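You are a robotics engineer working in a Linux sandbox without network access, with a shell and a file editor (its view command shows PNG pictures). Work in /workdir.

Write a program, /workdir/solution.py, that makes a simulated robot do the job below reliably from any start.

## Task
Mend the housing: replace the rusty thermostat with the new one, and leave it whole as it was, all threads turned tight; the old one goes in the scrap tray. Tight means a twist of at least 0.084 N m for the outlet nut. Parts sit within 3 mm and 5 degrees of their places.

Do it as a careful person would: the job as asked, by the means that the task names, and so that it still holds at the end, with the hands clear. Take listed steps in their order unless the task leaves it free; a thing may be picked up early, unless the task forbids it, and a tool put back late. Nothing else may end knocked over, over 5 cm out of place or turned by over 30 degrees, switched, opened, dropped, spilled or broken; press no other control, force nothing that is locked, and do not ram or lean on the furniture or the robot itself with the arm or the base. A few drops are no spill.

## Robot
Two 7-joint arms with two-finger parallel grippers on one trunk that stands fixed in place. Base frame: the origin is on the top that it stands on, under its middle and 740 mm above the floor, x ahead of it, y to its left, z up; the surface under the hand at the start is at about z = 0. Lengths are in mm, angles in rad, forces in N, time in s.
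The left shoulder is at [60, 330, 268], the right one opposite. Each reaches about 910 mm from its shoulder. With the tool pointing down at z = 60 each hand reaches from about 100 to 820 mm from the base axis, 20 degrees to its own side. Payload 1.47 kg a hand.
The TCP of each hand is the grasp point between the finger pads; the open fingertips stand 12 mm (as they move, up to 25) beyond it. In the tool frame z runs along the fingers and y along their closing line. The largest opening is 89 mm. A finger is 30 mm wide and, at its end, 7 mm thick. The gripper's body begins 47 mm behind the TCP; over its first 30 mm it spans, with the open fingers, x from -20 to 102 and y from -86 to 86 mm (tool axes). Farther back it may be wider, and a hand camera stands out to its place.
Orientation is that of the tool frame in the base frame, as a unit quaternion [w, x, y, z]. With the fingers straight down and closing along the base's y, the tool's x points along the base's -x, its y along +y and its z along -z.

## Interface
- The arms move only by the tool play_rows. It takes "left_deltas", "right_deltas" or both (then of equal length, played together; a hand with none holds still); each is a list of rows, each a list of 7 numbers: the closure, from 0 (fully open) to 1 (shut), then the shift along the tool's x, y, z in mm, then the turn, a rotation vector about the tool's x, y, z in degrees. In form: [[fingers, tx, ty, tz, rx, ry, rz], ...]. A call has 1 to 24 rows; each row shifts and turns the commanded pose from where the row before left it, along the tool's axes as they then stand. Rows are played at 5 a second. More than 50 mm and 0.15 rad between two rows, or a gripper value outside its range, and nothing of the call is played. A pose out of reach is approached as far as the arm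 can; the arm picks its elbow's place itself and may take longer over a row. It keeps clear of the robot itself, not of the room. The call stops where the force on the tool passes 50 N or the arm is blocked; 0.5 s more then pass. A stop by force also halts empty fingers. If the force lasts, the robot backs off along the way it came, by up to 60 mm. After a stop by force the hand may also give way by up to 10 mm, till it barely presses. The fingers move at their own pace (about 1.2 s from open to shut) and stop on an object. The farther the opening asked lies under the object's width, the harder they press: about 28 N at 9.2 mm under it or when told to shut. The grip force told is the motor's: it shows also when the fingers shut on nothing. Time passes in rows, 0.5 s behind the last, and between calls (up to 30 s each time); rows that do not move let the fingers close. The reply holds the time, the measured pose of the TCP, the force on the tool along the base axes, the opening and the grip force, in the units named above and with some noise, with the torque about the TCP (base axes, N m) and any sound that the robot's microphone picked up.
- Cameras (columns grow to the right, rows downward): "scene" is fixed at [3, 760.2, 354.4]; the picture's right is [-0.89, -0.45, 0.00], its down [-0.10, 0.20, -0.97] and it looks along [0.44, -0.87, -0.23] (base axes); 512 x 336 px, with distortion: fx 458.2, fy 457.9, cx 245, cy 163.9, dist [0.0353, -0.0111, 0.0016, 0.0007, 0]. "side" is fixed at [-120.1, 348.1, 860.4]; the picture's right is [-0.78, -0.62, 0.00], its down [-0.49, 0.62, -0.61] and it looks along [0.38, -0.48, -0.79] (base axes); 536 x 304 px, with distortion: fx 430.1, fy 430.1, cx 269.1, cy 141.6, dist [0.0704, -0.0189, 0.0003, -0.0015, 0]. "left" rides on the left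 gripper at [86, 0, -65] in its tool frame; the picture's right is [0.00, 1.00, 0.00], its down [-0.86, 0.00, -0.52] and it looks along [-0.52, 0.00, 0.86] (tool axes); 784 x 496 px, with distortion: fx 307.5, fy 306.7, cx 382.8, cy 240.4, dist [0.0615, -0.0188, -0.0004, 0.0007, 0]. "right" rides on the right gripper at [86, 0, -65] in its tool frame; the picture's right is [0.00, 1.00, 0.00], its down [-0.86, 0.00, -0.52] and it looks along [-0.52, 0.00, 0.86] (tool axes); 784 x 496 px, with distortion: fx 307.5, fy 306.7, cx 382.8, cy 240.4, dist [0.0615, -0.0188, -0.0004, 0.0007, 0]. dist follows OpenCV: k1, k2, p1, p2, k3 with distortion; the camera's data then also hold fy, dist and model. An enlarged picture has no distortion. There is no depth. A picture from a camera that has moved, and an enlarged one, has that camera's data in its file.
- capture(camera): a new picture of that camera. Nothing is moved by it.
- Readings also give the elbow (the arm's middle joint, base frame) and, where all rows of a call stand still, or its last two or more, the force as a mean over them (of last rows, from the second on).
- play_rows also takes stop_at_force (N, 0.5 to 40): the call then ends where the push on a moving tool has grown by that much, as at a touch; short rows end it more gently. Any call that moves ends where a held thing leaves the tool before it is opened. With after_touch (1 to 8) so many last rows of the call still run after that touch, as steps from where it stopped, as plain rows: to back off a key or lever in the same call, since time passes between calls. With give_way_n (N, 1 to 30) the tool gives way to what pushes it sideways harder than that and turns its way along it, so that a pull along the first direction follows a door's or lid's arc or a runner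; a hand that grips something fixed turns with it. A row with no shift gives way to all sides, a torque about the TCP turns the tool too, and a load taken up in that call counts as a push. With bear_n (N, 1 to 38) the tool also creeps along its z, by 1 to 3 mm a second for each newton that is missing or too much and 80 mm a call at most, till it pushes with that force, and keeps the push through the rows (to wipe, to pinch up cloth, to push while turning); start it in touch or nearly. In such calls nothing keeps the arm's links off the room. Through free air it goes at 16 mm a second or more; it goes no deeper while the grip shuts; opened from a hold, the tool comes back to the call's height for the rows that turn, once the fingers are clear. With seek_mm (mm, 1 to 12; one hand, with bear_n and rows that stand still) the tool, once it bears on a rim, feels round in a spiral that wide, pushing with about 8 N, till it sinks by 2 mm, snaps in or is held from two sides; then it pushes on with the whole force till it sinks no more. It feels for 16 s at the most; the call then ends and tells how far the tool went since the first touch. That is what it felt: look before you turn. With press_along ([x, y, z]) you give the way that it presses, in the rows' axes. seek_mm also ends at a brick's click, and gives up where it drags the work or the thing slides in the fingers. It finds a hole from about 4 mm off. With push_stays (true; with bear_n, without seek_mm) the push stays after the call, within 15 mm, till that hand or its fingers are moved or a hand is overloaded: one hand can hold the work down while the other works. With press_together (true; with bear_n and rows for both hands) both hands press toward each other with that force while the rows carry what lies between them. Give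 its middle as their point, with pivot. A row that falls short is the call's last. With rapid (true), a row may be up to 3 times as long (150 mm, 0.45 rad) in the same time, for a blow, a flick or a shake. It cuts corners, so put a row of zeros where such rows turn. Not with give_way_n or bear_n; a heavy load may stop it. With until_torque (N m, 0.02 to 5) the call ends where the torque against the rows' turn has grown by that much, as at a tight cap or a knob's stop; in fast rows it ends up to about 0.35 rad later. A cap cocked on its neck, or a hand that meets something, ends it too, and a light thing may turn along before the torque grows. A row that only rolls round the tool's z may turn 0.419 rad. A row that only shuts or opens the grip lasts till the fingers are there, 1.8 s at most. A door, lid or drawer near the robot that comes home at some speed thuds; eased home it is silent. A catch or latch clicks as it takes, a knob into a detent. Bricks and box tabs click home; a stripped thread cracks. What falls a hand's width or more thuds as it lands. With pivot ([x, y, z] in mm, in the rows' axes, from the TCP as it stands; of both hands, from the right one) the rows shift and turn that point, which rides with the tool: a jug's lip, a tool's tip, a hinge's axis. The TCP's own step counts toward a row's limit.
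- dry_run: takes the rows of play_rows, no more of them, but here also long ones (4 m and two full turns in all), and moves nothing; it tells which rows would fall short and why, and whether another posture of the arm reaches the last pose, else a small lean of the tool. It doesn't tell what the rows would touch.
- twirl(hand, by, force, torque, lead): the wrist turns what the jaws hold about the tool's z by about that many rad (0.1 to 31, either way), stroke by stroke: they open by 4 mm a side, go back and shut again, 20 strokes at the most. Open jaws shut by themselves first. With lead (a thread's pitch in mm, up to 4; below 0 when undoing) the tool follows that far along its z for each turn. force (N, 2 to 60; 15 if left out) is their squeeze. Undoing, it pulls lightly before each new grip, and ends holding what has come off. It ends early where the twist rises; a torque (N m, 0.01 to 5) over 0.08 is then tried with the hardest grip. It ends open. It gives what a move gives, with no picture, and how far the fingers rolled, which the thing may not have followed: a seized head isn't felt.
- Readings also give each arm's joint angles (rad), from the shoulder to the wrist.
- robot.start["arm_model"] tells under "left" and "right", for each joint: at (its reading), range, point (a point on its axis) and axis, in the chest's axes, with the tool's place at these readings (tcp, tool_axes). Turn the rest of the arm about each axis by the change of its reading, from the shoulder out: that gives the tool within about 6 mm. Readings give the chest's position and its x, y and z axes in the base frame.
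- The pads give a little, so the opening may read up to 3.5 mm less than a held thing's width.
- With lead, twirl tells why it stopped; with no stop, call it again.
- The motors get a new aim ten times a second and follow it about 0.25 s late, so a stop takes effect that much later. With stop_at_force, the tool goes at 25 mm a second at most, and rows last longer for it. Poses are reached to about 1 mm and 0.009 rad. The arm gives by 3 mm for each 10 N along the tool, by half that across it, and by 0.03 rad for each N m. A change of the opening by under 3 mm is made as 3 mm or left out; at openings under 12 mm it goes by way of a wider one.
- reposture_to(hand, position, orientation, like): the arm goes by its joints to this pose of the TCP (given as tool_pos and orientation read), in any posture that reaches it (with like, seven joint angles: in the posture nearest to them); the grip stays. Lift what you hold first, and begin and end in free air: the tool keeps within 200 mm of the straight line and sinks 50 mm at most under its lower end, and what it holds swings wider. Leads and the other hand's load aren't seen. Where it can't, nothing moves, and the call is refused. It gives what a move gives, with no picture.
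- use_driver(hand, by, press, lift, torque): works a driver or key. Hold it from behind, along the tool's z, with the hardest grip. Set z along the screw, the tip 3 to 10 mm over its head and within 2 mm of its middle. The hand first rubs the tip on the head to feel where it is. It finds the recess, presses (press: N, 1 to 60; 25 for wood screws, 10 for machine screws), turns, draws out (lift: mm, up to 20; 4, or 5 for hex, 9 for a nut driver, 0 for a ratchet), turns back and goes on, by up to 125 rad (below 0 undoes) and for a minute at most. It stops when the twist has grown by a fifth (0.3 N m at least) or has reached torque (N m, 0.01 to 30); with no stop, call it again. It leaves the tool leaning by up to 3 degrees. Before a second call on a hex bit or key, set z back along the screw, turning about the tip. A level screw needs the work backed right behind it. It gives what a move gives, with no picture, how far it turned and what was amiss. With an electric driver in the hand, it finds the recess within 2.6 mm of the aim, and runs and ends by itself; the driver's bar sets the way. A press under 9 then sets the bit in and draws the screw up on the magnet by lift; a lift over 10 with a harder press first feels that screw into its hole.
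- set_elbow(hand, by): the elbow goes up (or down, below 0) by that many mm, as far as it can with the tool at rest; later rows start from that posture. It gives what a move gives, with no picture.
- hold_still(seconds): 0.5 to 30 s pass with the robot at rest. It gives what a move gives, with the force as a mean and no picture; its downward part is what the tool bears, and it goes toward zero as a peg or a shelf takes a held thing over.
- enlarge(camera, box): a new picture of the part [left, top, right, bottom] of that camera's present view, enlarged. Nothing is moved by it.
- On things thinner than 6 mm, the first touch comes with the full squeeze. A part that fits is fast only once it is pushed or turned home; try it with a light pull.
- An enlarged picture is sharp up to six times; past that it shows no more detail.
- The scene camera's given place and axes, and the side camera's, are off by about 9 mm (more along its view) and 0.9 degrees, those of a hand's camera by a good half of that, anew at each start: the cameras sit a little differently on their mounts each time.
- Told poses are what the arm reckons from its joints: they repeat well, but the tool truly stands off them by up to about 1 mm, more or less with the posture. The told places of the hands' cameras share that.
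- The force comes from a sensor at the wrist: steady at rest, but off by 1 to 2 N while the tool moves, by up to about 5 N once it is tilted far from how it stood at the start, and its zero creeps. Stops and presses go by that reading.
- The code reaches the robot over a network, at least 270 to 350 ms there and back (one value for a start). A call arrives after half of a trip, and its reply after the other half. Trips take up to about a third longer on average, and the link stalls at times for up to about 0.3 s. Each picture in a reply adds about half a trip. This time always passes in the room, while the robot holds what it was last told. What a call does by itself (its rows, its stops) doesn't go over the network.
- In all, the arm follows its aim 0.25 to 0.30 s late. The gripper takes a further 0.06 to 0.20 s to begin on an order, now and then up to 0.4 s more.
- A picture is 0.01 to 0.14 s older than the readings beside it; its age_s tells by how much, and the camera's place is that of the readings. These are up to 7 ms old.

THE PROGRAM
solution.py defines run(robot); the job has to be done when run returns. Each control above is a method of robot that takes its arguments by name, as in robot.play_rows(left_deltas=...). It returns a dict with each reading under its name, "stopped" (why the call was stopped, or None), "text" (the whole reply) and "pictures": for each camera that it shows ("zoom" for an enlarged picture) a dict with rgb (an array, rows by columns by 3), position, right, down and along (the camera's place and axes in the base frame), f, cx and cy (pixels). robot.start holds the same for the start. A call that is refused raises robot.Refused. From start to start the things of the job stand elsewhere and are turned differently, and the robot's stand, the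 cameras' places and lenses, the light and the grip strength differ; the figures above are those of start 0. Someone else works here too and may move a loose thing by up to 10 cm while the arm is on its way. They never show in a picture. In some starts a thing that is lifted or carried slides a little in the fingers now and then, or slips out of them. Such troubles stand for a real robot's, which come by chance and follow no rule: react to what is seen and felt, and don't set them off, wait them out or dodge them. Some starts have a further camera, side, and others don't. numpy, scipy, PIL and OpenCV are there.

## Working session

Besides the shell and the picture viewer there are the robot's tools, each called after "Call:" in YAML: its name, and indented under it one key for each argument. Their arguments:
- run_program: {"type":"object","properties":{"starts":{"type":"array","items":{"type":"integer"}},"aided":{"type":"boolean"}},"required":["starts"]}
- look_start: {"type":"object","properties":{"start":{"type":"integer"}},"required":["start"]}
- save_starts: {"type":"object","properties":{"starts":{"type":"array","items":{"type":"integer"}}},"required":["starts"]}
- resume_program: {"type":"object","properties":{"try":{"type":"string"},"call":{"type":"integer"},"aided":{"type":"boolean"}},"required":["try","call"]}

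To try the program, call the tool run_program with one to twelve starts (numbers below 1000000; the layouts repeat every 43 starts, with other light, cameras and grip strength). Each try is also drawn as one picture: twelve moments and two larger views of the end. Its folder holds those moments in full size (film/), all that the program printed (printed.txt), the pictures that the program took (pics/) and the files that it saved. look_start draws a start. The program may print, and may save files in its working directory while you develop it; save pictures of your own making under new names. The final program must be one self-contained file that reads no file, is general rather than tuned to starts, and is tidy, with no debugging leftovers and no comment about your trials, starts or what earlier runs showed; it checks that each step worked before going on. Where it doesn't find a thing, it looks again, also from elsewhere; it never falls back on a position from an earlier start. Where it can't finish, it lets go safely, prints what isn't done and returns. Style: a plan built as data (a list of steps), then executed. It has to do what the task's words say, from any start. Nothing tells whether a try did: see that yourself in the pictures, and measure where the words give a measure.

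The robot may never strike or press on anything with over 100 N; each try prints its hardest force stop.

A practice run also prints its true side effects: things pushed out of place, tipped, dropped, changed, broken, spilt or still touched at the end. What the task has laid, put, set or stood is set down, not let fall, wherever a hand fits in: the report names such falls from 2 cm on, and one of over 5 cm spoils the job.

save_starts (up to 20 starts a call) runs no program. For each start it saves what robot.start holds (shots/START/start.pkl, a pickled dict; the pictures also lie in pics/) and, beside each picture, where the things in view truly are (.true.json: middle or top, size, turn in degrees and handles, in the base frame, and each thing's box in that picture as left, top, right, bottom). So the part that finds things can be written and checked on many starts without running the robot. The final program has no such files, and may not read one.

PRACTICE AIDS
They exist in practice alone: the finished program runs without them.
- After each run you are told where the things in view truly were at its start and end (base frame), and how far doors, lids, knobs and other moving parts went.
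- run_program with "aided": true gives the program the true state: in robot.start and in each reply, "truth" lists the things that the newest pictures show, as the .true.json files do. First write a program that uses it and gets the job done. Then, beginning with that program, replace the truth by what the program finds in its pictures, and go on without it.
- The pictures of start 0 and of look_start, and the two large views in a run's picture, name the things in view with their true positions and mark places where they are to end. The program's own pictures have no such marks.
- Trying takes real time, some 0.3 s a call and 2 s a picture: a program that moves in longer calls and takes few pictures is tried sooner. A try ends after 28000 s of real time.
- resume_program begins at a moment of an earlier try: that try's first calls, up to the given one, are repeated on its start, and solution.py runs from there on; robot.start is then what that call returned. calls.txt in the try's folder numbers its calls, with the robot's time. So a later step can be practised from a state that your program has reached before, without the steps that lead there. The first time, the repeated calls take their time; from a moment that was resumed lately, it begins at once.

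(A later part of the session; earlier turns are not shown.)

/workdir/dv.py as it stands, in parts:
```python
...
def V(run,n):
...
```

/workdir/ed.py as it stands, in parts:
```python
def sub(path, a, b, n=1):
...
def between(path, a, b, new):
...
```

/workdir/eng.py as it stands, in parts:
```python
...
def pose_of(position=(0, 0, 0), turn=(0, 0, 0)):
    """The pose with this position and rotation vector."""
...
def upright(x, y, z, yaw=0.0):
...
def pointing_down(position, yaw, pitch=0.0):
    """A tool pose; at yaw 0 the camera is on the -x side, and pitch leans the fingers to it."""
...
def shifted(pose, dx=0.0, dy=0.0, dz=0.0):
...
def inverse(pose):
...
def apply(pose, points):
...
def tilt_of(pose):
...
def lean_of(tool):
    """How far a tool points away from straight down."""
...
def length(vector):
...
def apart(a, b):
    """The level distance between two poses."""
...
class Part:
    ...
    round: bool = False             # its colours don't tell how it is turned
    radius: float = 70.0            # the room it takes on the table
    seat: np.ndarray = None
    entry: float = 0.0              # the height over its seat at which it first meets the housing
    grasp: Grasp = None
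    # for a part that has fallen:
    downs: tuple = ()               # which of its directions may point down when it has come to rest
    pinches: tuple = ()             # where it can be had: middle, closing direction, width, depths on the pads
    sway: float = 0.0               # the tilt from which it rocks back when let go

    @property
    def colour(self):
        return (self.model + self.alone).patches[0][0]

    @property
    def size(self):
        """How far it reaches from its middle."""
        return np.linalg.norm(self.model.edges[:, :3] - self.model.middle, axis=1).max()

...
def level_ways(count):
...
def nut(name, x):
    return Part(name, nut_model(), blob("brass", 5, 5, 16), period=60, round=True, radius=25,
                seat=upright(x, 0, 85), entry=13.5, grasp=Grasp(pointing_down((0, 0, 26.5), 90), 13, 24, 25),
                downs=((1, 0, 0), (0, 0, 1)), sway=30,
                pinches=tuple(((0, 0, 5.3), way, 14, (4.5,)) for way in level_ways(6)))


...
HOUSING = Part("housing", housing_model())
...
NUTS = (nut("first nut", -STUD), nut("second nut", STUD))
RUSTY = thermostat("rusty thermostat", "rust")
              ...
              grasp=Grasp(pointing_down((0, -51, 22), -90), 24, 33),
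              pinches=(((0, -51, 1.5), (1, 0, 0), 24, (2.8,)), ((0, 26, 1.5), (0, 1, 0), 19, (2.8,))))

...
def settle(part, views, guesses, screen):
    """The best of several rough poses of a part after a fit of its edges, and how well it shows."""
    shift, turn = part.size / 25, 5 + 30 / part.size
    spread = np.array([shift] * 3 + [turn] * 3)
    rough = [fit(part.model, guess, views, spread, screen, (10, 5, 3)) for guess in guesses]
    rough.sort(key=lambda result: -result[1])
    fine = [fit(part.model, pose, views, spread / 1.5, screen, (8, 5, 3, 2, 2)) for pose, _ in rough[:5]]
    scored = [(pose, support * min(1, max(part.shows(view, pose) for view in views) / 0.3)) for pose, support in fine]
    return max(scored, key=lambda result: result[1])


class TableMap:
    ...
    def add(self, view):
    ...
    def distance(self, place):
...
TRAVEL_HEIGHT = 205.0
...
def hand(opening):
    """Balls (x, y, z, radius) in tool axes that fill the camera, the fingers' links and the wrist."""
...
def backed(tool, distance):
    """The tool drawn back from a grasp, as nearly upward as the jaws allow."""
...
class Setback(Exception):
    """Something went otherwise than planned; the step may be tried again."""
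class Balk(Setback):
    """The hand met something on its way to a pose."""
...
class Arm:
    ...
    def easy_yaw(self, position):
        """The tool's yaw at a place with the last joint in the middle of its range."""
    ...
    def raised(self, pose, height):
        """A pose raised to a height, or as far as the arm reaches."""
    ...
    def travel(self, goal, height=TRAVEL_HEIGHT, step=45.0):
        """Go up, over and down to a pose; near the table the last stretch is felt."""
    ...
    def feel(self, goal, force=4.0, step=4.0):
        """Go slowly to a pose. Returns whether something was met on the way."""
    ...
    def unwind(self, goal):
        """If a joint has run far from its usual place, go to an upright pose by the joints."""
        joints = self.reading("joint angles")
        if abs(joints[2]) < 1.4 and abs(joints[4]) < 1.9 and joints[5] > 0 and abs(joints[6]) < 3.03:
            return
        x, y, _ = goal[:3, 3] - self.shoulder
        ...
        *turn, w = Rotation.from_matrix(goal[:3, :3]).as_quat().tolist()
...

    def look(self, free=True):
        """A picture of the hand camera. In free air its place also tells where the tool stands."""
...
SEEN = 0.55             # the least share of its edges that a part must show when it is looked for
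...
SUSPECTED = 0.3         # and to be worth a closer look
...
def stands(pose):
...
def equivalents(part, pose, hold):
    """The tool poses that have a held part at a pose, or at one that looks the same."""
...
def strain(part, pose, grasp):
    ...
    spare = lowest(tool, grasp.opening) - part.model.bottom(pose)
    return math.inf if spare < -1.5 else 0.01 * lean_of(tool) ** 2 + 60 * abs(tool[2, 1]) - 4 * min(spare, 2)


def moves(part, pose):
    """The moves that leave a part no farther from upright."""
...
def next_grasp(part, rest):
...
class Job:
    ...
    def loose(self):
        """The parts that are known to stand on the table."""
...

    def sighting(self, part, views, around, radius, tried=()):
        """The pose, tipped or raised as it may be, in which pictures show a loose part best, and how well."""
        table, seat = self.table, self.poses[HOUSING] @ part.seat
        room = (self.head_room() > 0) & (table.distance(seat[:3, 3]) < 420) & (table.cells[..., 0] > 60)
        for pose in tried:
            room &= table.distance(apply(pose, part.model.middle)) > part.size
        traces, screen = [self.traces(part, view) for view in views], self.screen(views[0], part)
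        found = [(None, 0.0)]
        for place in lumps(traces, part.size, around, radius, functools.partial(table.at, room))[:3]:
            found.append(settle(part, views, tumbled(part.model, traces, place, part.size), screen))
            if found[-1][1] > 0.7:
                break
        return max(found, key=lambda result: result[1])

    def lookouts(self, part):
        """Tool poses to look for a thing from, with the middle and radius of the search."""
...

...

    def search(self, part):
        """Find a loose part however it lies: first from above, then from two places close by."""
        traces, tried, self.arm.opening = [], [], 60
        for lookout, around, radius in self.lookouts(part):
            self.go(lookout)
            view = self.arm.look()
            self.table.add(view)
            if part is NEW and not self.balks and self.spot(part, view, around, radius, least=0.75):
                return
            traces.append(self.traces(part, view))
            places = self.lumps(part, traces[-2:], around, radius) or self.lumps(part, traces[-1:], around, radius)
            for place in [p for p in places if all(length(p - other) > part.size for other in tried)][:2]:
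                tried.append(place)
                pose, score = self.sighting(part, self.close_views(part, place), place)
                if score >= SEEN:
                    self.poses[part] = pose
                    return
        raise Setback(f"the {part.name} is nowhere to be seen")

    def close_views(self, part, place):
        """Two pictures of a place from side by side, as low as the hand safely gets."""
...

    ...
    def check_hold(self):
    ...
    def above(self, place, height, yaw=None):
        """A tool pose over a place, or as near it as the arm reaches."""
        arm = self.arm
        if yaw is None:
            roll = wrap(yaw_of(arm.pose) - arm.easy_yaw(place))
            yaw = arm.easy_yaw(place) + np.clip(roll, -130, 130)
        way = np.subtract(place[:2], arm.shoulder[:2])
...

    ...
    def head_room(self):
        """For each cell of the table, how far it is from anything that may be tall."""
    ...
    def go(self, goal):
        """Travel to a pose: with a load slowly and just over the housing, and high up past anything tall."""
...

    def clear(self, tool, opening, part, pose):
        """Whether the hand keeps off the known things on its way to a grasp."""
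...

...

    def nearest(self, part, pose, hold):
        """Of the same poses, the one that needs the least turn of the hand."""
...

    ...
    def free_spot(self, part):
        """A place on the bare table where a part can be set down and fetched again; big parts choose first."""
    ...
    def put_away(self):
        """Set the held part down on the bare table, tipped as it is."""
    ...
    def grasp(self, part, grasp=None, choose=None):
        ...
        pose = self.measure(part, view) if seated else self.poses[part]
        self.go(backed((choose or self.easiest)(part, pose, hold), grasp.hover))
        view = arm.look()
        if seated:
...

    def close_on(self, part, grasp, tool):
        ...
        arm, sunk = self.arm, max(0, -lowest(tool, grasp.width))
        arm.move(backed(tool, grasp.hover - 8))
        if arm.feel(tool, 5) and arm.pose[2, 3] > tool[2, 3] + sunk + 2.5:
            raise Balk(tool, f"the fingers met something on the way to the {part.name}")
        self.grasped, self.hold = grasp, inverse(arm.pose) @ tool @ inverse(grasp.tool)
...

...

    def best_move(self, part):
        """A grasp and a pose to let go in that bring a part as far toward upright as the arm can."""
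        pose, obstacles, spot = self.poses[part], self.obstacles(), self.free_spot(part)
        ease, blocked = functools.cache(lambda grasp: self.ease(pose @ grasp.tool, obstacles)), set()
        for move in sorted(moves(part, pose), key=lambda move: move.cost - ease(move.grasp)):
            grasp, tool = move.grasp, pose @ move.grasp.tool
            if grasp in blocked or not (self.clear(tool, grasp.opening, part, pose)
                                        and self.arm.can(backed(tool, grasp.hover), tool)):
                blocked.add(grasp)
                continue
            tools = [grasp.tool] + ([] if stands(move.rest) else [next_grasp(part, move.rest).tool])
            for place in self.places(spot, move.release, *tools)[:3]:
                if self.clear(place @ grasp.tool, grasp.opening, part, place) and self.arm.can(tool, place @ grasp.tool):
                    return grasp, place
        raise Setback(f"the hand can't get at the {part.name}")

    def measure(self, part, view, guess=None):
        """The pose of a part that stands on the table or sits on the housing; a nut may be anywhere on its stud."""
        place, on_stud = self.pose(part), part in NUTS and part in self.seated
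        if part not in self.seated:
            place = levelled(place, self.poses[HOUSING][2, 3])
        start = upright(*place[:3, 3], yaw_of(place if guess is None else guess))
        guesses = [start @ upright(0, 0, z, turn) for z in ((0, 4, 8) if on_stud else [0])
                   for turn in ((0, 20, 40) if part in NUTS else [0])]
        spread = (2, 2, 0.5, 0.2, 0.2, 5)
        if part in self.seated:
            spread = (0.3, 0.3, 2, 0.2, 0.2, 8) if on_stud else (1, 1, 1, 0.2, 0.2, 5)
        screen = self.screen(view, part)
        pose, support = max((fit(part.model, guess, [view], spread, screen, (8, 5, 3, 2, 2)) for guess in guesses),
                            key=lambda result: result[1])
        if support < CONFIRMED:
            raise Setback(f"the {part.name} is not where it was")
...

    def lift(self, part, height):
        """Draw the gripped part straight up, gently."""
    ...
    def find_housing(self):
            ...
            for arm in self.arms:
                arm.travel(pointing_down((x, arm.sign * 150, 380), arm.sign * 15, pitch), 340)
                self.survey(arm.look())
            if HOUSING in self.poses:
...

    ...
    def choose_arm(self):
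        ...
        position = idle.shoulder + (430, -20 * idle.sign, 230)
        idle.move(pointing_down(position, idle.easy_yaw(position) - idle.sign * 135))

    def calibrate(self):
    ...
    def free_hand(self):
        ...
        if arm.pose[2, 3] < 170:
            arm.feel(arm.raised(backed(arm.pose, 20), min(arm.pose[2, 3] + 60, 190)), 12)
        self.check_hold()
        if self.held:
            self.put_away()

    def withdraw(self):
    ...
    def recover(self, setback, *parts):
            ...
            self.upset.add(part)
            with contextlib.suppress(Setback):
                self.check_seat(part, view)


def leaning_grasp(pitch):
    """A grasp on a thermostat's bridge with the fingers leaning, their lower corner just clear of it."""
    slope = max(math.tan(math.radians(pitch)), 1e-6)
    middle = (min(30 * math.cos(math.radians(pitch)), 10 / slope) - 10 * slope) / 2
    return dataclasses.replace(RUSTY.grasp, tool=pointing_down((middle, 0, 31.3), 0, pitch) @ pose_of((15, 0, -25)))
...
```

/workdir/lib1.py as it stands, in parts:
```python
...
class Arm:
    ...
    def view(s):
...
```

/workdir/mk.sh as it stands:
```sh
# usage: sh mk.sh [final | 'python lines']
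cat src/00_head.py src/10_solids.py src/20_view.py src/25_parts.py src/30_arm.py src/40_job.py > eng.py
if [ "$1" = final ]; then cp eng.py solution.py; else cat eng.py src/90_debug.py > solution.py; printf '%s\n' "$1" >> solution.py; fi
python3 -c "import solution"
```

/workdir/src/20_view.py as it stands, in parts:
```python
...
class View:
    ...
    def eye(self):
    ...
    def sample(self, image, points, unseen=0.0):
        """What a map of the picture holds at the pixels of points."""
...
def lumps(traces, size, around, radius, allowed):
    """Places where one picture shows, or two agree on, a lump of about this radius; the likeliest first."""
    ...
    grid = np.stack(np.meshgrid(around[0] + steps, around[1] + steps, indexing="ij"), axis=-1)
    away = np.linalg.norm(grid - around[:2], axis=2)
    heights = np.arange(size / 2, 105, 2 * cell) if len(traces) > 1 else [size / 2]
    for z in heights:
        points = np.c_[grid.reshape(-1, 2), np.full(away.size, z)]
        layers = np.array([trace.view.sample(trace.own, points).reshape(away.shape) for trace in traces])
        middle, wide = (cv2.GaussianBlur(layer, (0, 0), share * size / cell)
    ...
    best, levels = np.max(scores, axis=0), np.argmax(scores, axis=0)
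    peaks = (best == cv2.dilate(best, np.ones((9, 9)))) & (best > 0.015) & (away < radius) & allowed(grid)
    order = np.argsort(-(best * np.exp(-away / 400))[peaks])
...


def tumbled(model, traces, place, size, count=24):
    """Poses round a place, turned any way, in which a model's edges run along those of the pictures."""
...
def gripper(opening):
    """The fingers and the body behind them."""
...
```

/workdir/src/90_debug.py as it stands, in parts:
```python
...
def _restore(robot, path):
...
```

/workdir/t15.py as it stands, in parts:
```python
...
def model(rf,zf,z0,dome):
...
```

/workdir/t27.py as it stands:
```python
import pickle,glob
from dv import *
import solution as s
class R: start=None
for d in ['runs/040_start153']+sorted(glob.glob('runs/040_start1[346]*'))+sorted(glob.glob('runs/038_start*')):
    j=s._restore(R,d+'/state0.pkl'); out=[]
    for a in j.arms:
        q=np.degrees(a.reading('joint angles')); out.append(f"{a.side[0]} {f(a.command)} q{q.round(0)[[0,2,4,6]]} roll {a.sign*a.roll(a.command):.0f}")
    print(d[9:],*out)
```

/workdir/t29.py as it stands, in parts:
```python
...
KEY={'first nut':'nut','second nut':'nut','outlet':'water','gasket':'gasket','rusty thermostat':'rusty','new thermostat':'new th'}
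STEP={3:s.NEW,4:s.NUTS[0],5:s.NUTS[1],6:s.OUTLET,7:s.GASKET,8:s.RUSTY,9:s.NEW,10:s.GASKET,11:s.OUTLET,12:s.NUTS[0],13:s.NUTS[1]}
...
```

```bash
cd /workdir && cat > e7.py <<'E'
from ed import *
sub('V','''    away = np.linalg.norm(grid - around[:2], axis=2)
''','''    away, inside = np.linalg.norm(grid - around[:2], axis=2), allowed(grid)
''')
sub('V',"layers = np.array([trace.view.sample(trace.own, points).reshape(away.shape) for trace in traces])","layers = inside * [trace.view.sample(trace.own, points).reshape(away.shape) for trace in traces]")
sub('V',"(away < radius) & allowed(grid)","(away < radius) & inside")
sub('J','''        for pose in tried:
            room &= table.distance(apply(pose, part.model.middle)) > part.size
''','')
sub('J','''        found = [(None, 0.0)]
        for place in lumps(traces, part.size, around, radius, functools.partial(table.at, room))[:3]:
''','''        places, found = lumps(traces, part.size, around, radius, functools.partial(table.at, room)), [(None, 0.0)]
        for place in [p for p in places if all(length((p - other)[:2]) > part.size for other in tried)][:3]:
''')
E
python3 e7.py && sh mk.sh '' && cat > t33.py <<'E'
from t29 import *
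import os
def fars(pats):
  for pat in pats:
    for d in sorted(glob.glob(f'runs/{pat}')):
        run=d[5:]; st=None; who=''; k=0
        for l in open(d+'/log.txt'):
            if m:=re.match(r'=== STEP (\d+)',l): st=int(m[1]); k=0
            elif m:=re.match(r' *[\d.]+ #\d+ \w (\S+)',l):
                who=m[1]
                if 'turn_over' in who: k=0
            elif l.startswith('TESTDROP') or 'slipped' in l: k=0
            elif m:=re.match(r' +#(\d+) look',l):
                if 'search' in who and 'close' not in who and st>3:
                    if k<2: yield run,st,int(m[1]),k
                    k+=1
if __name__=='__main__':
  sel=eval(sys.argv[1])
  for i,(run,st,n,k) in enumerate(fars(['040_*','038_*'])):
    part=STEP[st]
    if not sel(i,part.name): continue
    v=V(run,n); j=s._restore(R,f'runs/{run}/state{st}.pkl'); j.seated.discard(part); j.upset.add(part); t0=time.time(); j.table.add(v)
    T=[t for t in v.truth if KEY[part.name] in t['name'] and 'centre' in t]
    with contextlib.redirect_stdout(io.StringIO()):
        pose,sc=j.sighting(part,[v],v.tool[:3,3],(130,220)[k])
    mid=apply(pose,part.model.middle) if pose is not None else np.zeros(3)
    others=[j.pose(p)[:2,3] for p in s.NUTS if p is not part and part in s.NUTS]
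    T=[t for t in T if all(length(np.array(t['centre'][:2])-o)>6 for o in others)]
    print(i,run[4:],n,k,part.name,[(np.array(t['centre']).astype(int).tolist(),t['tilt'],'d',round(length(t['centre'][:2]-v.tool[:2,3]))) for t in T],'|',mid.astype(int),pose is not None and round(tilt_of(pose)),round(sc,2),'%.0fs'%(time.time()-t0),flush=True)
E
export OMP_NUM_THREADS=1; (python3 t33.py 'lambda i,n: i%2' > /tmp/a.txt 2>&1 & python3 t33.py 'lambda i,n: i%2==0' > /tmp/b.txt 2>&1; wait); cat /tmp/a.txt /tmp/b.txt | sort -n;  python3 t31.py 'lambda i,n: i==26'
```

```text
0 start130 44 0 first nut [([583, -34, 5], 0, 'd', 2)] | [584 -32  12] 4 0.9 3s
1 start130 136 0 gasket [([312, -68, 2], 0, 'd', 13)] | [311 -67   1] 179 0.92 5s
2 start130 298 0 second nut [([405, 112, 5], 0, 'd', 9)] | [405 114  11] 3 0.87 3s
3 start130 316 1 second nut [([405, 112, 5], 0, 'd', 1)] | [402 113  10] 9 0.78 3s
4 start130 333 0 second nut [([405, 112, 5], 0, 'd', 1)] | [403 112   4] 19 0.73 3s
5 start130 357 0 second nut [([554, -75, 5], 0, 'd', 0)] | [555 -74  10] 4 0.94 4s
6 start131 114 0 outlet [([681, -100, 26], 141, 'd', 188)] | [0 0 0] False 0.0 0s
7 start131 116 1 outlet [([681, -100, 26], 141, 'd', 187)] | [0 0 0] False 0.0 0s
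8 start134 141 0 gasket [([199, -117, 2], 0, 'd', 10)] | [ 200 -116    0] 178 0.92 4s
9 start134 204 0 gasket [([92, -90, 2], 180, 'd', 132)] | [ 92 -90   2] 178 0.96 4s
10 start134 246 0 outlet [([313, 69, 41], 69, 'd', 82)] | [313  69  42] 68 0.84 5s
11 start134 248 1 outlet [([313, 69, 41], 69, 'd', 82)] | [313  69  42] 69 0.81 5s
12 start137 121 0 outlet [([305, -122, 37], 0, 'd', 13)] | [ 305 -122   36] 0 0.88 6s
13 start137 141 0 gasket [([176, -103, 2], 0, 'd', 23)] | [ 176 -103    0] 179 0.91 5s
14 start137 207 0 gasket [([202, -39, 9], 9, 'd', 19)] | [202 -39   9] 171 0.92 5s
15 start137 218 1 gasket [([202, -39, 9], 9, 'd', 12)] | [202 -39  10] 169 0.93 5s
16 start140 160 0 rusty thermostat [([269, -49, 22], 64, 'd', 96)] | [272 -46  20] 53 0.71 4s
17 start140 167 1 rusty thermostat [([269, -49, 22], 64, 'd', 96)] | [273 -54  23] 97 0.68 8s
18 start142 79 0 second nut [([277, -4, 18], 90, 'd', 8)] | [274  -4   8] 86 0.79 3s
19 start142 88 1 second nut [([277, -4, 18], 90, 'd', 6)] | [276  -2   9] 92 0.84 3s
20 start146 137 0 gasket [([600, -56, 2], 0, 'd', 15)] | [598 -55   1] 1 0.85 4s
21 start146 160 0 rusty thermostat [([652, 9, 23], 63, 'd', 28)] | [650   8  17] 63 0.78 3s
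22 start146 185 0 rusty thermostat [([257, 175, 21], 0, 'd', 2)] | [255 175  21] 2 0.8 4s
23 start146 270 0 outlet [([434, -177, 26], 141, 'd', 165)] | [0 0 0] False 0.0 0s
24 start146 277 1 outlet [([434, -177, 26], 141, 'd', 164)] | [ 433 -177   26] 142 0.81 5s
25 start146 301 0 outlet [([526, -86, 38], 53, 'd', 50)] | [524 -85  38] 52 0.81 5s
26 start146 325 0 outlet [([392, -139, 37], 0, 'd', 14)] | [ 390 -138   36] 1 0.84 5s
27 start146 421 0 second nut [([298, 196, 5], 0, 'd', 74)] | [296 194   6] 169 0.85 3s
28 start150 52 0 first nut [([399, 31, 5], 0, 'd', 2)] | [398  31   6] 28 0.73 3s
29 start150 146 0 gasket [([411, 132, 2], 0, 'd', 13)] | [411 131   1] 179 0.92 4s
30 start150 310 0 second nut [([484, -94, 5], 0, 'd', 38)] | [486 -93   9] 2 0.82 4s
31 start150 333 0 second nut [([415, -35, 5], 0, 'd', 1)] | [415 -34   7] 5 0.79 4s
32 start156 41 0 first nut [([356, 8, 5], 0, 'd', 25)] | [356   8  10] 7 0.8 4s
33 start156 77 0 second nut [([303, 66, 5], 0, 'd', 2)] | [302  66   8] 7 0.74 4s
34 start156 200 0 gasket [([502, 14, 42], 62, 'd', 53)] | [500  18  36] 111 0.94 4s
35 start156 202 1 gasket [([502, 14, 42], 62, 'd', 53)] | [486  27  39] 92 0.82 4s
36 start158 52 0 first nut [([294, 185, 5], 0, 'd', 1)] | [296 187  11] 22 0.72 3s
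37 start158 138 0 outlet [([297, -178, 26], 141, 'd', 109)] | [ 296 -178   24] 141 0.94 5s
38 start158 162 0 outlet [([136, -157, 26], 141, 'd', 30)] | [ 135 -157   24] 141 0.91 5s
39 start158 188 0 outlet [([272, -76, 38], 57, 'd', 50)] | [273 -76  38] 57 0.79 6s
40 start158 194 1 outlet [([272, -76, 38], 57, 'd', 49)] | [273 -76  38] 57 0.82 6s
41 start158 218 0 outlet [([122, -166, 37], 0, 'd', 17)] | [ 122 -166   36] 0 0.86 5s
42 start158 322 0 outlet [([375, 85, 26], 141, 'd', 149)] | [0 0 0] False 0.0 0s
43 start158 345 0 outlet [([231, -78, 38], 53, 'd', 53)] | [231 -78  38] 52 0.84 5s
44 start158 371 0 outlet [([422, 315, 37], 0, 'd', 16)] | [422 315  36] 0 0.88 6s
45 start158 476 0 second nut [([331, 89, 5], 0, 'd', 9)] | [331  87   5] 7 0.8 4s
46 start158 492 1 second nut [([239, 100, 90], 0, 'd', 94), ([331, 89, 5], 0, 'd', 1)] | [331  89   8] 8 0.78 3s
47 start161 136 0 gasket [([415, -70, 2], 0, 'd', 15)] | [414 -69   1] 1 0.89 5s
48 start161 178 0 new thermostat [([250, 255, 21], 0, 'd', 1)] | [250 254  22] 1 0.93 4s
49 start161 244 0 outlet [([531, 113, 41], 39, 'd', 85)] | [531 112  42] 38 0.75 7s
50 start161 268 0 outlet [([564, -159, 37], 0, 'd', 16)] | [ 564 -158   36] 0 0.83 5s
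51 start161 279 1 outlet [([652, -128, 37], 0, 'd', 102)] | [ 651 -127   37] 1 0.89 6s
52 start31 317 0 second nut [([280, 49, 5], 0, 'd', 80)] | [281  52   9] 8 0.86 4s
53 start50 246 0 first nut [([370, -1, 5], 0, 'd', 78)] | [368  -1   4] 1 0.92 3s
54 start53 169 0 new thermostat [([420, 89, 21], 0, 'd', 85)] | [422  87  24] 1 0.93 5s
55 start7 164 0 new thermostat [([180, 224, 21], 0, 'd', 52)] | [179 224  21] 1 0.97 4s
56 start73 79 0 second nut [([240, 201, 5], 0, 'd', 1)] | [239 199   4] 7 0.84 5s
57 start73 180 0 new thermostat [([364, 246, 23], 63, 'd', 78)] | [364 246  20] 78 0.74 4s
58 start73 204 0 new thermostat [([391, 348, 21], 0, 'd', 2)] | [391 348  22] 1 0.96 5sTraceback (most recent call last):
  File "/workdir/t31.py", line 8, in <module>
    tr=[j.traces(part,v) for v in vs]; L=s.lumps(tr,part.size,c+(8,-8,0),30+part.size/2,lambda g:True)
                                         ~~~~~~~^^^^^^^^^^^^^^^^^^^^^^^^^^^^^^^^^^^^^^^^^^^^^^^^^^^^^^
  File "/workdir/solution.py", line 543, in lumps
    for layer, share in ((layers.min(axis=0), 0.55), (layers.max(axis=0), 1.3)))
                          ^^^^^^^^^^
AttributeError: 'list' object has no attribute 'min'
```

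```bash
cd /workdir && grep -n "setback\|TESTDROP" runs/040_start131/log.txt | head -20; L=$(grep -n "fell short" runs/040_start131/log.txt | head -1 | cut -d: -f1); sed -n "$((L-22)),$((L+12))p" runs/040_start131/log.txt | grep -v ' fit ' | cut -c1-230; echo; sed -n 1,40p runs/040_start153/log.txt | grep -v ' fit ' | cut -c1-260; python3 t27.py | head -8
```

```text
235:TESTDROP outlet [500.0 -150.0 95.0 y104.7 t0.0]
236:setback (take off the outlet): the outlet has slipped out of the fingers
375:setback (take off the outlet): the right arm fell short of its goal
377:setback (take off the outlet): the right arm fell short of its goal
379:setback (take off the outlet): the right arm fell short of its goal
381:setback (take off the outlet): the right arm fell short of its goal
383:setback (take off the outlet): the right arm fell short of its goal
385:setback (take off the outlet): the right arm fell short of its goal
387:setback (take off the outlet): the right arm fell short of its goal
390:setback (take the hand away): the right arm fell short of its goal
392:setback (take the hand away): the right arm fell short of its goal
394:setback (take the hand away): the right arm fell short of its goal
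396:setback (take the hand away): the right arm fell short of its goal
398:setback (take the hand away): the right arm fell short of its goal
400:setback (take the hand away): the right arm fell short of its goal
402:setback (take the hand away): the right arm fell short of its goal
404:setback (take the hand away): the right arm fell short of its goal
       #131 look err [-0.58 -0.33 -0.67  0.15 -0.21  0.29] <new thermostat [338.0, -23.0, 21.0] 39.0 0> <outlet gasket [501.0, 18.0, 64.0] 0.0 0> <water outlet [681.0, -100.0, 26.0] 92.0 141> <outlet nut [371.0, 106.0, 5.0] -131.0
       dry 6 every row is in reach
       dry 8 every row is in reach
 441.6 #134 r move<travel<go<turn_over<stand_up [668.2 -170.8 160.0 y-161.0 t122.6] told-cmd [-0.02 -0.33 -0.89] F [0.5, 0.1, -0.1] Tz 0.05 w 33.3 q3,7 11 -54
 444.5 #135 r feel<travel<go<turn_over<stand_up [668.2 -170.8 110.8 y-161.0 t122.6] told-cmd [-0.5   0.24 -1.15] F [0.7, 0.0, 0.1] Tz 0.07 w 33.3 q3,7 12 -59
       #136 look err [-0.62 -0.29 -1.15  0.18  0.07  0.12] <new thermostat [338.0, -23.0, 21.0] 39.0 0> <outlet gasket [501.0, 18.0, 64.0] 0.0 0> <water outlet [681.0, -100.0, 26.0] 92.0 141> <outlet nut [371.0, 106.0, 5.0] -131.0
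 446.2 #137 r move<close_on<turn_over<stand_up<lay_asi [666.2 -165.4 106.2 y-161.2 t123.0] told-cmd [-0.46 -0.18 -1.47] F [0.6, 0.2, -0.2] Tz 0.06 w 33.3 q3,7 12 -60
 449.1 #138 r feel<close_on<turn_over<stand_up<lay_asi [657.0 -138.3 82.8 y-161.2 t123.0] told-cmd [-0.05  0.57 -0.94] F [0.6, 0.1, 0.2] Tz 0.07 w 33.3 q3,7 14 -63
 450.7 #139 r grip<close_on<turn_over<stand_up<lay_asi [657.0 -138.3 82.8 y-161.2 t123.0] told-cmd [ 0.05  0.07 -1.04] F [0.6, -0.2, 0.0] Tz 0.06 w 19.9 q3,7 14 -63
 453.0 #140 r feel<lift<turn_over<stand_up [657.0 -138.3 107.8 y-161.2 t123.0] told-cmd [-0.31  0.39 -1.33] F [0.5, 0.3, -2.1] Tz 0.04 w 19.9 q3,7 14 -60
 460.6 #142 r move<travel<go<set_down<turn_over [538.4 -184.5 160.0 y65.2 t120.0] told-cmd [ 0.33  0.53 -0.28] F [0.7, 0.2, -1.9] Tz 0.07 w 19.9 q3,7 -6 121
 463.3 #143 r feel<travel<go<set_down<turn_over [538.4 -184.5 113.9 y65.2 t120.0] told-cmd [-0.27  0.1  -0.83] F [0.6, 0.1, -2.0] Tz 0.04 w 19.9 q3,7 -6 118
       #144 look err [ 0.26 -0.31 -0.79  0.13 -0.02  0.15] <new thermostat [338.0, -23.0, 21.0] 39.0 0> <outlet gasket [501.0, 18.0, 64.0] 0.0 0> <water outlet [474.0, -154.0, 103.0] 135.0 31> <outlet nut [371.0, 106.0, 5.0] -131.
 465.2 #145 r move<set_down<turn_over<stand_up<lay_asi [538.1 -184.6 111.4 y65.5 t120.0] told-cmd [ 0.5  -0.02 -0.78] F [0.7, 0.3, -2.2] Tz 0.09 w 19.9 q3,7 -6 118
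 467.5 #146 r feel<set_down<turn_over<stand_up<lay_asi [538.0 -184.6 83.4 y65.5 t120.0] told-cmd [ 0.62 -0.07 -0.82] F [0.7, 0.2, -2.1] Tz 0.07 w 19.9 q3,7 -6 116
 470.2 #147 r feel<set_down<turn_over<stand_up<lay_asi [538.1 -184.6 69.4 y65.5 t120.0] told-cmd [ 0.6  -0.41 -0.82] F [0.5, 0.1, -2.4] Tz 0.06 w 19.9 q3,7 -6 116 stopped in row 10 (right hand): the force on the tool changed by as
 471.5 #148 r grip<back_off<let_go<set_down<turn_over [538.1 -184.6 69.4 y65.5 t120.0] told-cmd [-0.3   0.49 -0.82] F [1.0, 0.0, -0.4] Tz 0.06 w 32.8 q3,7 -6 116
setback (take off the outlet): the right arm fell short of its goal
 474.3 #150 r grip<free_hand<recover       [561.5 -196.1 84.1 y65.1 t120.2] told-cmd [ 0.  -0.1  0.1] F [0.6, 0.2, -0.5] Tz 0.06 w 44.8 q3,7 -2 124
setback (take off the outlet): the right arm fell short of its goal
 477.2 #152 r grip<free_hand<recover       [561.8 -198.7 86.1 y65.3 t120.3] told-cmd [0.  0.1 0. ] F [0.6, 0.1, -0.1] Tz 0.05 w 56.8 q3,7 -2 124
setback (take off the outlet): the right arm fell short of its goal
 480.0 #154 r grip<free_hand<recover       [563.2 -200.8 88.1 y65.2 t120.5] told-cmd [-0.2  0.2 -0.3] F [0.6, 0.1, -0.2] Tz 0.04 w 68.9 q3,7 -1 125
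setback (take off the outlet): the right arm fell short of its goal
 482.9 #156 r grip<free_hand<recover       [563.4 -203.2 89.9 y65.1 t120.6] told-cmd [0.  0.2 0. ] F [0.4, 0.0, -0.3] Tz 0.02 w 80.9 q3,7 2 125
setback (take off the outlet): the right arm fell short of its goal
 485.6 #158 r grip<free_hand<recover       [563.4 -203.0 90.4 y64.4 t120.8] told-cmd [ 0.3 -0.1  0.3] F [0.5, -0.2, -0.6] Tz 0.01 w 88.8 q3,7 13 127
setback (take off the outlet): the right arm fell short of its goal
 488.0 #160 r grip<free_hand<recover       [564.4 -204.9 91.9 y65.0 t121.0] told-cmd [0.  0.  0.1] F [0.4, 0.2, -0.4] Tz 0.05 w 88.8 q3,7 15 128
setback (take off the outlet): the right arm fell short of its goal

TODO {8, 9, 11, 13}
=== STEP 0 find the housing after call 0 t 0.0 cpu 1
   2.4 #1 l move<travel<find_housing     [370.0 150.0 380.0 y15.0 t20.0] told-cmd [-0.32 -0.33  0.34] F [-0.6, -0.2, -0.2] Tz 0.02 w 88.7 q3,7 -126 168
       #2 look err [-0.27 -0.37  0.02  0.12  0.13  0.11] <new thermostat [295.0, 139.0, 21.0] 92.0 0> <outlet gasket [450.0, 18.0, 64.0] 0.0 0> <water outlet [450.0, 46.0, 102.0] 0.0 0> <outlet nut [401.0, 30.0, 90.0] 0.0 0> <outlet nut [499.0, 30.0, 90.0] 0.0
   8.6 #3 r move<travel<find_housing     [370.0 -150.0 380.0 y-15.0 t20.0] told-cmd [-0.02 -0.71  0.64] F [0.2, -0.9, -0.5] Tz -0.03 w 88.7 q3,7 -52 -130
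       #4 look err [-0.09  0.35  1.01 -0.07  0.02  0.29] <new thermostat [295.0, 139.0, 21.0] 92.0 0> <outlet gasket [450.0, 18.0, 64.0] 0.0 0> <water outlet [450.0, 46.0, 102.0] 0.0 0> <outlet nut [401.0, 30.0, 90.0] 0.0 0> <outlet nut [499.0, 30.0, 90.0] 0.0
done: find the housing
=== STEP 1 choose the arm after call 4 t 8.6 cpu 7
setback (choose the arm): the left arm fell short of its goal
  15.8 #6 r grip<free_hand<recover       [369.9 -149.6 381.0 y-14.7 t20.0] told-cmd [-0.22 -0.31  0.54] F [-0.1, -0.2, -0.2] Tz -0.01 w 88.7 q3,7 -52 -130
  18.4 #7 r move<travel<go<locate<recover [446.4 35.0 205.0 y-14.8 t0.0] told-cmd [-0.65  0.24 -0.31] F [0.0, 0.0, -0.1] Tz 0.0 w 88.7 q3,7 -48 -133
  19.9 #8 set_elbow {'hand': 'right', 'by': 150} -> {'tool_pos': [446.0, 34.4, 203.8], 'elbow': [125.0, -229.0, 539.9], 'wrist_torque': [-0.01, -0.01, 0.0], 'gripper_width': 88.7} right hand out of reach, approached as far as the arm can: row 1
       #9 look err [-0.54  0.17  0.05  0.07  0.14  0.28] <new thermostat [295.0, 139.0, 21.0] 92.0 0> <outlet gasket [450.0, 18.0, 64.0] 0.0 0> <water outlet [450.0, 46.0, 102.0] 0.0 0> <outlet nut [401.0, 30.0, 90.0] 0.0 0> <outlet nut [499.0, 30.0, 90.0] 0.0
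setback (choose the arm): the left arm fell short of its goal
  23.1 #11 r grip<free_hand<recover       [445.9 34.8 204.1 y-14.8 t0.2] told-cmd [-0.55 -0.16 -0.21] F [-0.1, 0.0, 0.1] Tz 0.0 w 88.7 q3,7 -28 -127
  24.2 #12 r move<travel<go<locate<recover [449.2 34.7 205.0 y-14.8 t0.1] told-cmd [-0.53  0.4  -0.21] F [-0.1, 0.0, 0.0] Tz 0.0 w 88.7 q3,7 -28 -128
       #13 look err [-0.6   0.93  0.16  0.21  0.3   0.29] <new thermostat [295.0, 139.0, 21.0] 92.0 0> <outlet gasket [450.0, 18.0, 64.0] 0.0 0> <water outlet [450.0, 46.0, 102.0] 0.0 0> <outlet nut [401.0, 30.0, 90.0] 0.0 0> <outlet nut [499.0, 30.0, 90.0] 0.
setback (choose the arm): the left arm fell short of its goal
  27.1 #15 r grip<free_hand<recover       [449.1 35.4 205.1 y-14.8 t0.2] told-cmd [-0.43  0.4  -0.11] F [-0.1, 0.1, 0.0] Tz 0.0 w 88.7 q3,7 -28 -128
  28.2 #16 r move<travel<go<locate<recover [449.2 34.7 205.0 y-14.8 t0.1] told-cmd [-0.23  0.25 -0.31] F [0.0, 0.1, -0.1] Tz 0.0 w 88.7 q3,7 -28 -127
       #17 look err [-0.36  0.86  0.21  0.14 -0.2   0.3 ] <new thermostat [295.0, 139.0, 21.0] 92.0 0> <outlet gasket [450.0, 18.0, 64.0] 0.0 0> <water outlet [450.0, 46.0, 102.0] 0.0 0> <outlet nut [401.0, 30.0, 90.0] 0.0 0> <outlet nut [499.0, 30.0, 90.0] 0.
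start153 l [473.6 307.7 287.1 y0.1 t179.9] q[  83. -119.   54.  137.] roll -177 r [437.3 -152.3 265.7 y-0.1 t180.0] q[  83.  -52.  -16. -141.] roll -155
start130 l [362.5 148.3 335.1 y-0.0 t179.9] q[  23.    6.    3. -152.] roll -149 r [429.5 -171.9 261.6 y-0.0 t180.0] q[  83.  -52.  -20. -140.] roll -157
start131 l [341.4 191.7 361.5 y-0.0 t179.9] q[  26.    0.    0. -154.] roll -154 r [426.5 -179.7 296.4 y-0.0 t180.0] q[  82.  -49.  -20. -140.] roll -158
start134 l [389.1 250.9 281.0 y-0.0 t180.0] q[  65.  -40.  -24. -144.] roll -166 r [446.8 -119.9 276.5 y-0.0 t180.0] q[  41.  -11.   -1. -150.] roll -152
start137 l [397.9 237.2 339.0 y-0.0 t179.9] q[  83.  -46.  -29. -135.] roll -165 r [384.1 -79.7 340.2 y-0.2 t180.0] q[  44.   -5.   -1. -141.] roll -142
start140 l [399.3 234.6 358.9 y0.1 t179.9] q[  84.  -45.  -28. -135.] roll -164 r [485.4 -112.9 268.0 y-0.0 t180.0] q[  22.    5.    0. -153.] roll -153
start142 l [424.4 184.7 263.7 y-0.1 t180.0] q[  39.  -15.   -5. -154.] roll -158 r [368.0 -135.0 324.5 y-0.1 t179.8] q[  62.  -24.  -10. -138.] roll -148
start146 l [344.1 187.0 342.1 y-0.0 t180.0] q[  24.    2.    1. -154.] roll -153 r [423.5 -184.7 268.0 y0.1 t180.0] q[  81.  -50.  -22. -139.] roll -158
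```

```bash
cd /workdir && cat > e8.py <<'E'
from ed import *
between('J','    def sighting(','    def lookouts(','''    def sighting(self, part, views, around, radius, tried=()):
        """The pose, tipped or raised as it may be, in which pictures show a loose part best, and how well."""
        table, seat = self.table, apply(self.poses[HOUSING] @ shifted(part.seat, dz=part.entry / 2), part.model.middle)
        room = (self.head_room() > 0) & (table.distance(seat) < 450) & (table.cells[..., 0] > 60)
        traces, screen = [self.traces(part, view) for view in views], self.screen(views[0], part)
        places = lumps(traces, part.size, around, radius, functools.partial(table.at, room))
        places = [place for place in places if all(length((place - other)[:2]) > part.size for other in tried)]
        found = [(None, 0.0)]
        for place in places[:3] + [seat] * (length((seat - around)[:2]) < radius):
            found.append(settle(part, views, tumbled(part.model, traces, place, part.size), screen))
            if found[-1][1] > 0.7:
                break
        return max(found, key=lambda result: result[1])

''')
between('J','    def search(','    def close_views(','''    def search(self, part):
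        """Find a loose part however it lies: first from above, then from two places close by."""
        tried, self.arm.opening = [], 60
        for lookout, around, radius in self.lookouts(part):
            self.go(lookout)
            view = self.arm.look()
            self.table.add(view)
            pose, score = self.sighting(part, [view], around, radius, tried)
            if score >= SUSPECTED and not (score > 0.75 and stands(pose) and part not in NUTS):
                tried.append(apply(pose, part.model.middle))
                views = self.close_views(part, tried[-1])
                pose, score = max(self.sighting(part, views, tried[-1], 30 + part.size / 2),
                                  settle(part, views, [pose], self.screen(view, part)), key=lambda result: result[1])
            if score >= SEEN:
                self.poses[part] = pose
                return
        raise Setback(f"the {part.name} is nowhere to be seen")

''')
sub('P','''    return max(scored, key=lambda result: result[1])
''','''    pose, score = max(scored, key=lambda result: result[1])
    return min((pose @ side for side in part.sides), key=tilt_of), score
''')
sub('P','''    sway: float = 0.0               # the tilt from which it rocks back when let go
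''','''    sway: float = 0.0               # the tilt from which it rocks back when let go
    sides: tuple = (np.eye(4),)     # it is the same when laid on any of these
''')
sub('P','''              pinches=(((0, -51, 1.5), (1, 0, 0), 24, (2.8,)), ((0, 26, 1.5), (0, 1, 0), 19, (2.8,))))''','''              sides=(np.eye(4), pose_of((0, 0, 3), (0, 180, 0))), sway=40,
              pinches=(((0, -51, 1.5), (1, 0, 0), 24, (2.8,)),
                       *((apply(upright(0, 0, 0, turn), (0, 26, 1.5)), apply(upright(0, 0, 0, turn), (0, 1, 0)), 19, (2.8,))
                         for turn in (0, -29, 29, -151, 151)),
                       *(((x, y, 1.5), (0, 0, 1), 3, (6,)) for x, y in ((0, -51), (0, 29), (-42, 0), (42, 0)))))''')
sub('P','''pinches=tuple(((0, 0, 5.3), way, 14, (4.5,)) for way in level_ways(6)))''','''pinches=(*(((0, 0, 5.3), way, 14, (4.5,)) for way in level_ways(6)), ((0, 0, 5.2), (0, 0, 1), 10.3, (4,))))''')
sub('J','if spare < -1.5 else','if spare < -3 else')

# clearance
between('J','    def clear(self','    def nearest(','''    def clearance(self, tool, opening, *others):
        """How far the hand keeps off things, given with their poses, on its way to a grasp."""
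        points = np.concatenate([apply(pose, thing.model.edges[::2, :3]) for thing, pose in others])
        points = points[np.argsort(np.linalg.norm(points - tool[:3, 3], axis=1))[:5000]]
        balls, gaps = hand(opening), []
        for distance in (0, 15, 30, 45, 70):
            local = apply(inverse(backed(tool, distance)), points)
            gaps += [gripper(opening).gap(local), (np.linalg.norm(local[:, None] - balls[:, :3], axis=2) - balls[:, 3]).min()]
        return min(gaps)

    def others(self, part):
        """All the known things but one, with their poses."""
        return [(other, self.pose(other)) for other in {*self.seated, *self.poses} - {part}]

    def easiest(self, part, pose, hold):
        """Of the equivalent tool poses, the easiest."""
        obstacles, others = self.obstacles(), self.others(part)
        return max(equivalents(part, pose, hold), key=lambda tool: self.ease(tool, obstacles)
                   + 30 * min(0, self.clearance(tool, part.grasp.opening, *others) - 3))

''')
between('J','    def best_move(','    def measure(','''    def best_move(self, part):
        """A grasp and a pose to let go in that bring a part as far toward upright as the arm can, or None."""
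        pose, obstacles, spot, others = self.poses[part], self.obstacles(), self.free_spot(part), self.others(part)
        ease = functools.cache(lambda grasp: self.ease(pose @ grasp.tool, obstacles))
        gap = functools.cache(lambda grasp: self.clearance(pose @ grasp.tool, grasp.opening, (part, pose), *others))
        can = functools.cache(lambda grasp: self.arm.can(backed(pose @ grasp.tool, grasp.hover), pose @ grasp.tool))
        ranked = sorted(moves(part, pose), key=lambda move: move.cost - ease(move.grasp))
        for least, move in itertools.product((0, -3), ranked):
            grasp = move.grasp
            if gap(grasp) < least or not can(grasp):
                continue
            tools = [grasp.tool] + ([] if stands(move.rest) else [next_grasp(part, move.rest).tool])
            for place in self.places(spot, move.release, *tools)[:3]:
                tool = place @ grasp.tool
                if (self.clearance(tool, grasp.opening, (part, place), *others) >= least
                        and self.arm.can(pose @ grasp.tool, tool, backed(tool, grasp.hover))):
                    return grasp, place
        return None

    def make_room(self, part):
        """Move the biggest loose thing next to a part out of the way."""
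        near = [other for other in self.loose() if other not in self.upset and other is not RUSTY
                and apart(self.poses[other], self.poses[part]) < other.radius + 80]
        if not near:
            raise Setback(f"the hand can't get at the {part.name}")
        other = max(near, key=lambda thing: thing.radius)
        self.grasp(other)
        self.lift(other, 45)
        self.put_away()

''')
sub('J','''        arm = self.arm
        grasp, place = self.best_move(part)
        arm.opening = grasp.opening
''','''        arm, move = self.arm, self.best_move(part)
        if move is None:
            self.make_room(part)
            return
        grasp, place = move
        arm.opening = grasp.opening
''')
sub('J','''        self.go(backed((choose or self.easiest)(part, pose, hold), grasp.hover))
''','''        tool = (choose or self.easiest)(part, pose, hold)
        if not seated and self.clearance(tool, grasp.opening, *self.others(part)) < 0:
            raise Balk(tool, f"the hand has no room at the {part.name}")
        self.go(backed(tool, grasp.hover))
''')
sub('J','''        arm.move(backed(tool, grasp.hover - 8))
        if arm.feel(tool, 5) and arm.pose[2, 3] > tool[2, 3] + sunk + 2.5:
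''','''        met = arm.feel(backed(tool, grasp.hover - 8), 8, step=10) or arm.feel(tool, 5)
        if met and arm.pose[2, 3] > tool[2, 3] + sunk + 2.5:
''')
sub('J','''            arm.feel(arm.raised(backed(arm.pose, 20), min(arm.pose[2, 3] + 60, 190)), 12)
        self.check_hold()
        if self.held:
            self.put_away()
''','''            with contextlib.suppress(Setback):
                arm.feel(arm.raised(backed(arm.pose, 20), min(arm.pose[2, 3] + 60, 190)), 12)
        self.check_hold()
        if self.held:
            self.put_away()
        if lean_of(arm.pose) > 10:
            arm.feel(self.above(arm.pose[:3, 3], max(arm.pose[2, 3], TRAVEL_HEIGHT)), 12, step=15)
''')
sub('J','''                arm.travel(pointing_down((x, arm.sign * 150, 380), arm.sign * 15, pitch), 340)
''','''                lookout = pointing_down((x, arm.sign * 150, 380), arm.sign * 15, pitch)
                arm.move(arm.raised(arm.pose, 360))
                arm.unwind(lookout)
                arm.travel(lookout, 340)
''')
sub('J','''        idle.move(pointing_down(position, idle.easy_yaw(position) - idle.sign * 135))
''','''        parked = pointing_down(position, idle.easy_yaw(position) - idle.sign * 135)
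        idle.unwind(parked)
        idle.move(parked)
''')
sub('A','''go to an upright pose by the joints."""''','''go to a pose by the joints."""''')
E
python3 e8.py && sh mk.sh '' && cat > t34.py <<'E'
# false positives: the true part is excluded
from t33 import *
sel=eval(sys.argv[1])
for i,(run,st,n,k) in enumerate(fars(['040_*','038_*'])):
    part=STEP[st]
    if not sel(i,part.name): continue
    v=V(run,n); j=s._restore(R,f'runs/{run}/state{st}.pkl'); j.seated.discard(part); j.upset.add(part); t0=time.time(); j.table.add(v)
    T=[np.array(t['centre'],float)+d for t in v.truth if KEY[part.name] in t['name'] and 'centre' in t for d in ([0,0,0],[8,0,0],[-8,0,0],[0,8,0],[0,-8,0])]
    res=[]; st0=s.settle
    def spy(*a):
        r=st0(*a); res.append((apply(r[0],part.model.middle).astype(int).tolist(),round(r[1],2))); return r
    s.settle=spy
    with contextlib.redirect_stdout(io.StringIO()):
        pose,sc=j.sighting(part,[v],v.tool[:3,3],400,T)
    s.settle=st0
    print(i,run[4:],n,part.name,res,flush=True)
E
export OMP_NUM_THREADS=1; (python3 t34.py 'lambda i,n: i%4==1' > /tmp/a.txt 2>&1 & python3 t34.py 'lambda i,n: i%4==0' > /tmp/b.txt 2>&1; wait); cat /tmp/a.txt /tmp/b.txt | sort -n
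```

```text
0 start130 44 first nut [([702, -5, 6], np.float32(0.0)), ([399, 36, 104], np.float32(0.0))]
1 start130 136 gasket [([501, 270, 55], np.float32(0.0)), ([427, 5, 109], np.float32(0.0))]
4 start130 333 second nut [([489, 23, 89], np.float32(0.0))]
5 start130 357 second nut [([489, 23, 91], np.float32(0.0))]
8 start134 141 gasket [([245, 22, 106], np.float32(0.0))]
9 start134 204 gasket [([247, 74, 106], np.float32(0.0))]
12 start137 121 outlet [([214, 265, 28], 0.5), ([485, 84, 40], 0.47), ([236, 17, 87], 0.34)]
13 start137 141 gasket [([425, -164, 7], np.float32(0.37)), ([213, 21, 107], np.float32(0.0))]
16 start140 160 rusty thermostat [([320, -231, 19], 0.37), ([473, 17, 27], np.float32(0.0)), ([220, 29, 37], np.float32(0.0))]
17 start140 167 rusty thermostat [([318, -250, 24], np.float32(0.31)), ([471, -3, 19], np.float32(0.0)), ([473, -87, 24], np.float32(0.0)), ([238, 65, 78], np.float32(0.0))]
20 start146 137 gasket [([414, -16, 116], np.float32(0.0))]
21 start146 160 rusty thermostat [([342, -56, 18], 0.53), ([435, 24, 52], np.float32(0.0))]
24 start146 277 outlet [([552, -369, 48], 0.36), ([451, 27, 85], np.float32(0.27))]
25 start146 301 outlet [([548, -376, 50], 0.47), ([476, 7, 84], 0.45)]
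28 start150 52 first nut [([508, 34, 104], np.float32(0.0))]
29 start150 146 gasket [([527, -6, 106], np.float32(0.0))]
32 start156 41 first nut [([393, 19, 90], np.float32(0.0))]
33 start156 77 second nut [([600, 341, 8], 0.5), ([507, 35, 104], np.float32(0.0))]
36 start158 52 first nut [([223, 91, 89], np.float32(0.0))]
37 start158 138 outlet [([212, 292, 13], 0.47), ([259, 8, 79], 0.42)]
40 start158 194 outlet [([454, -35, 57], 0.52), ([250, 12, 77], 0.54)]
41 start158 218 outlet [([213, 16, 85], np.float32(0.0))]
44 start158 371 outlet [([667, 231, 67], 0.49), ([213, 16, 85], np.float32(0.0))]
45 start158 476 second nut [([168, -277, 6], 0.61), ([222, -5, 102], np.float32(0.0))]
48 start161 178 new thermostat [([537, 17, 45], np.float32(0.0))]
49 start161 244 outlet [([736, 218, 36], 0.61), ([652, 381, 73], 0.61), ([563, 75, 113], 0.37)]
52 start31 317 second nut [([400, 74, 8], np.float32(0.35)), ([400, 74, 9], np.float32(0.36)), ([495, 36, 103], np.float32(0.0))]
53 start50 246 first nut [([698, 298, 9], 0.73)]
56 start73 79 second nut [([220, -2, 103], np.float32(0.0))]
57 start73 180 new thermostat [([235, 39, 63], np.float32(0.0))]
```

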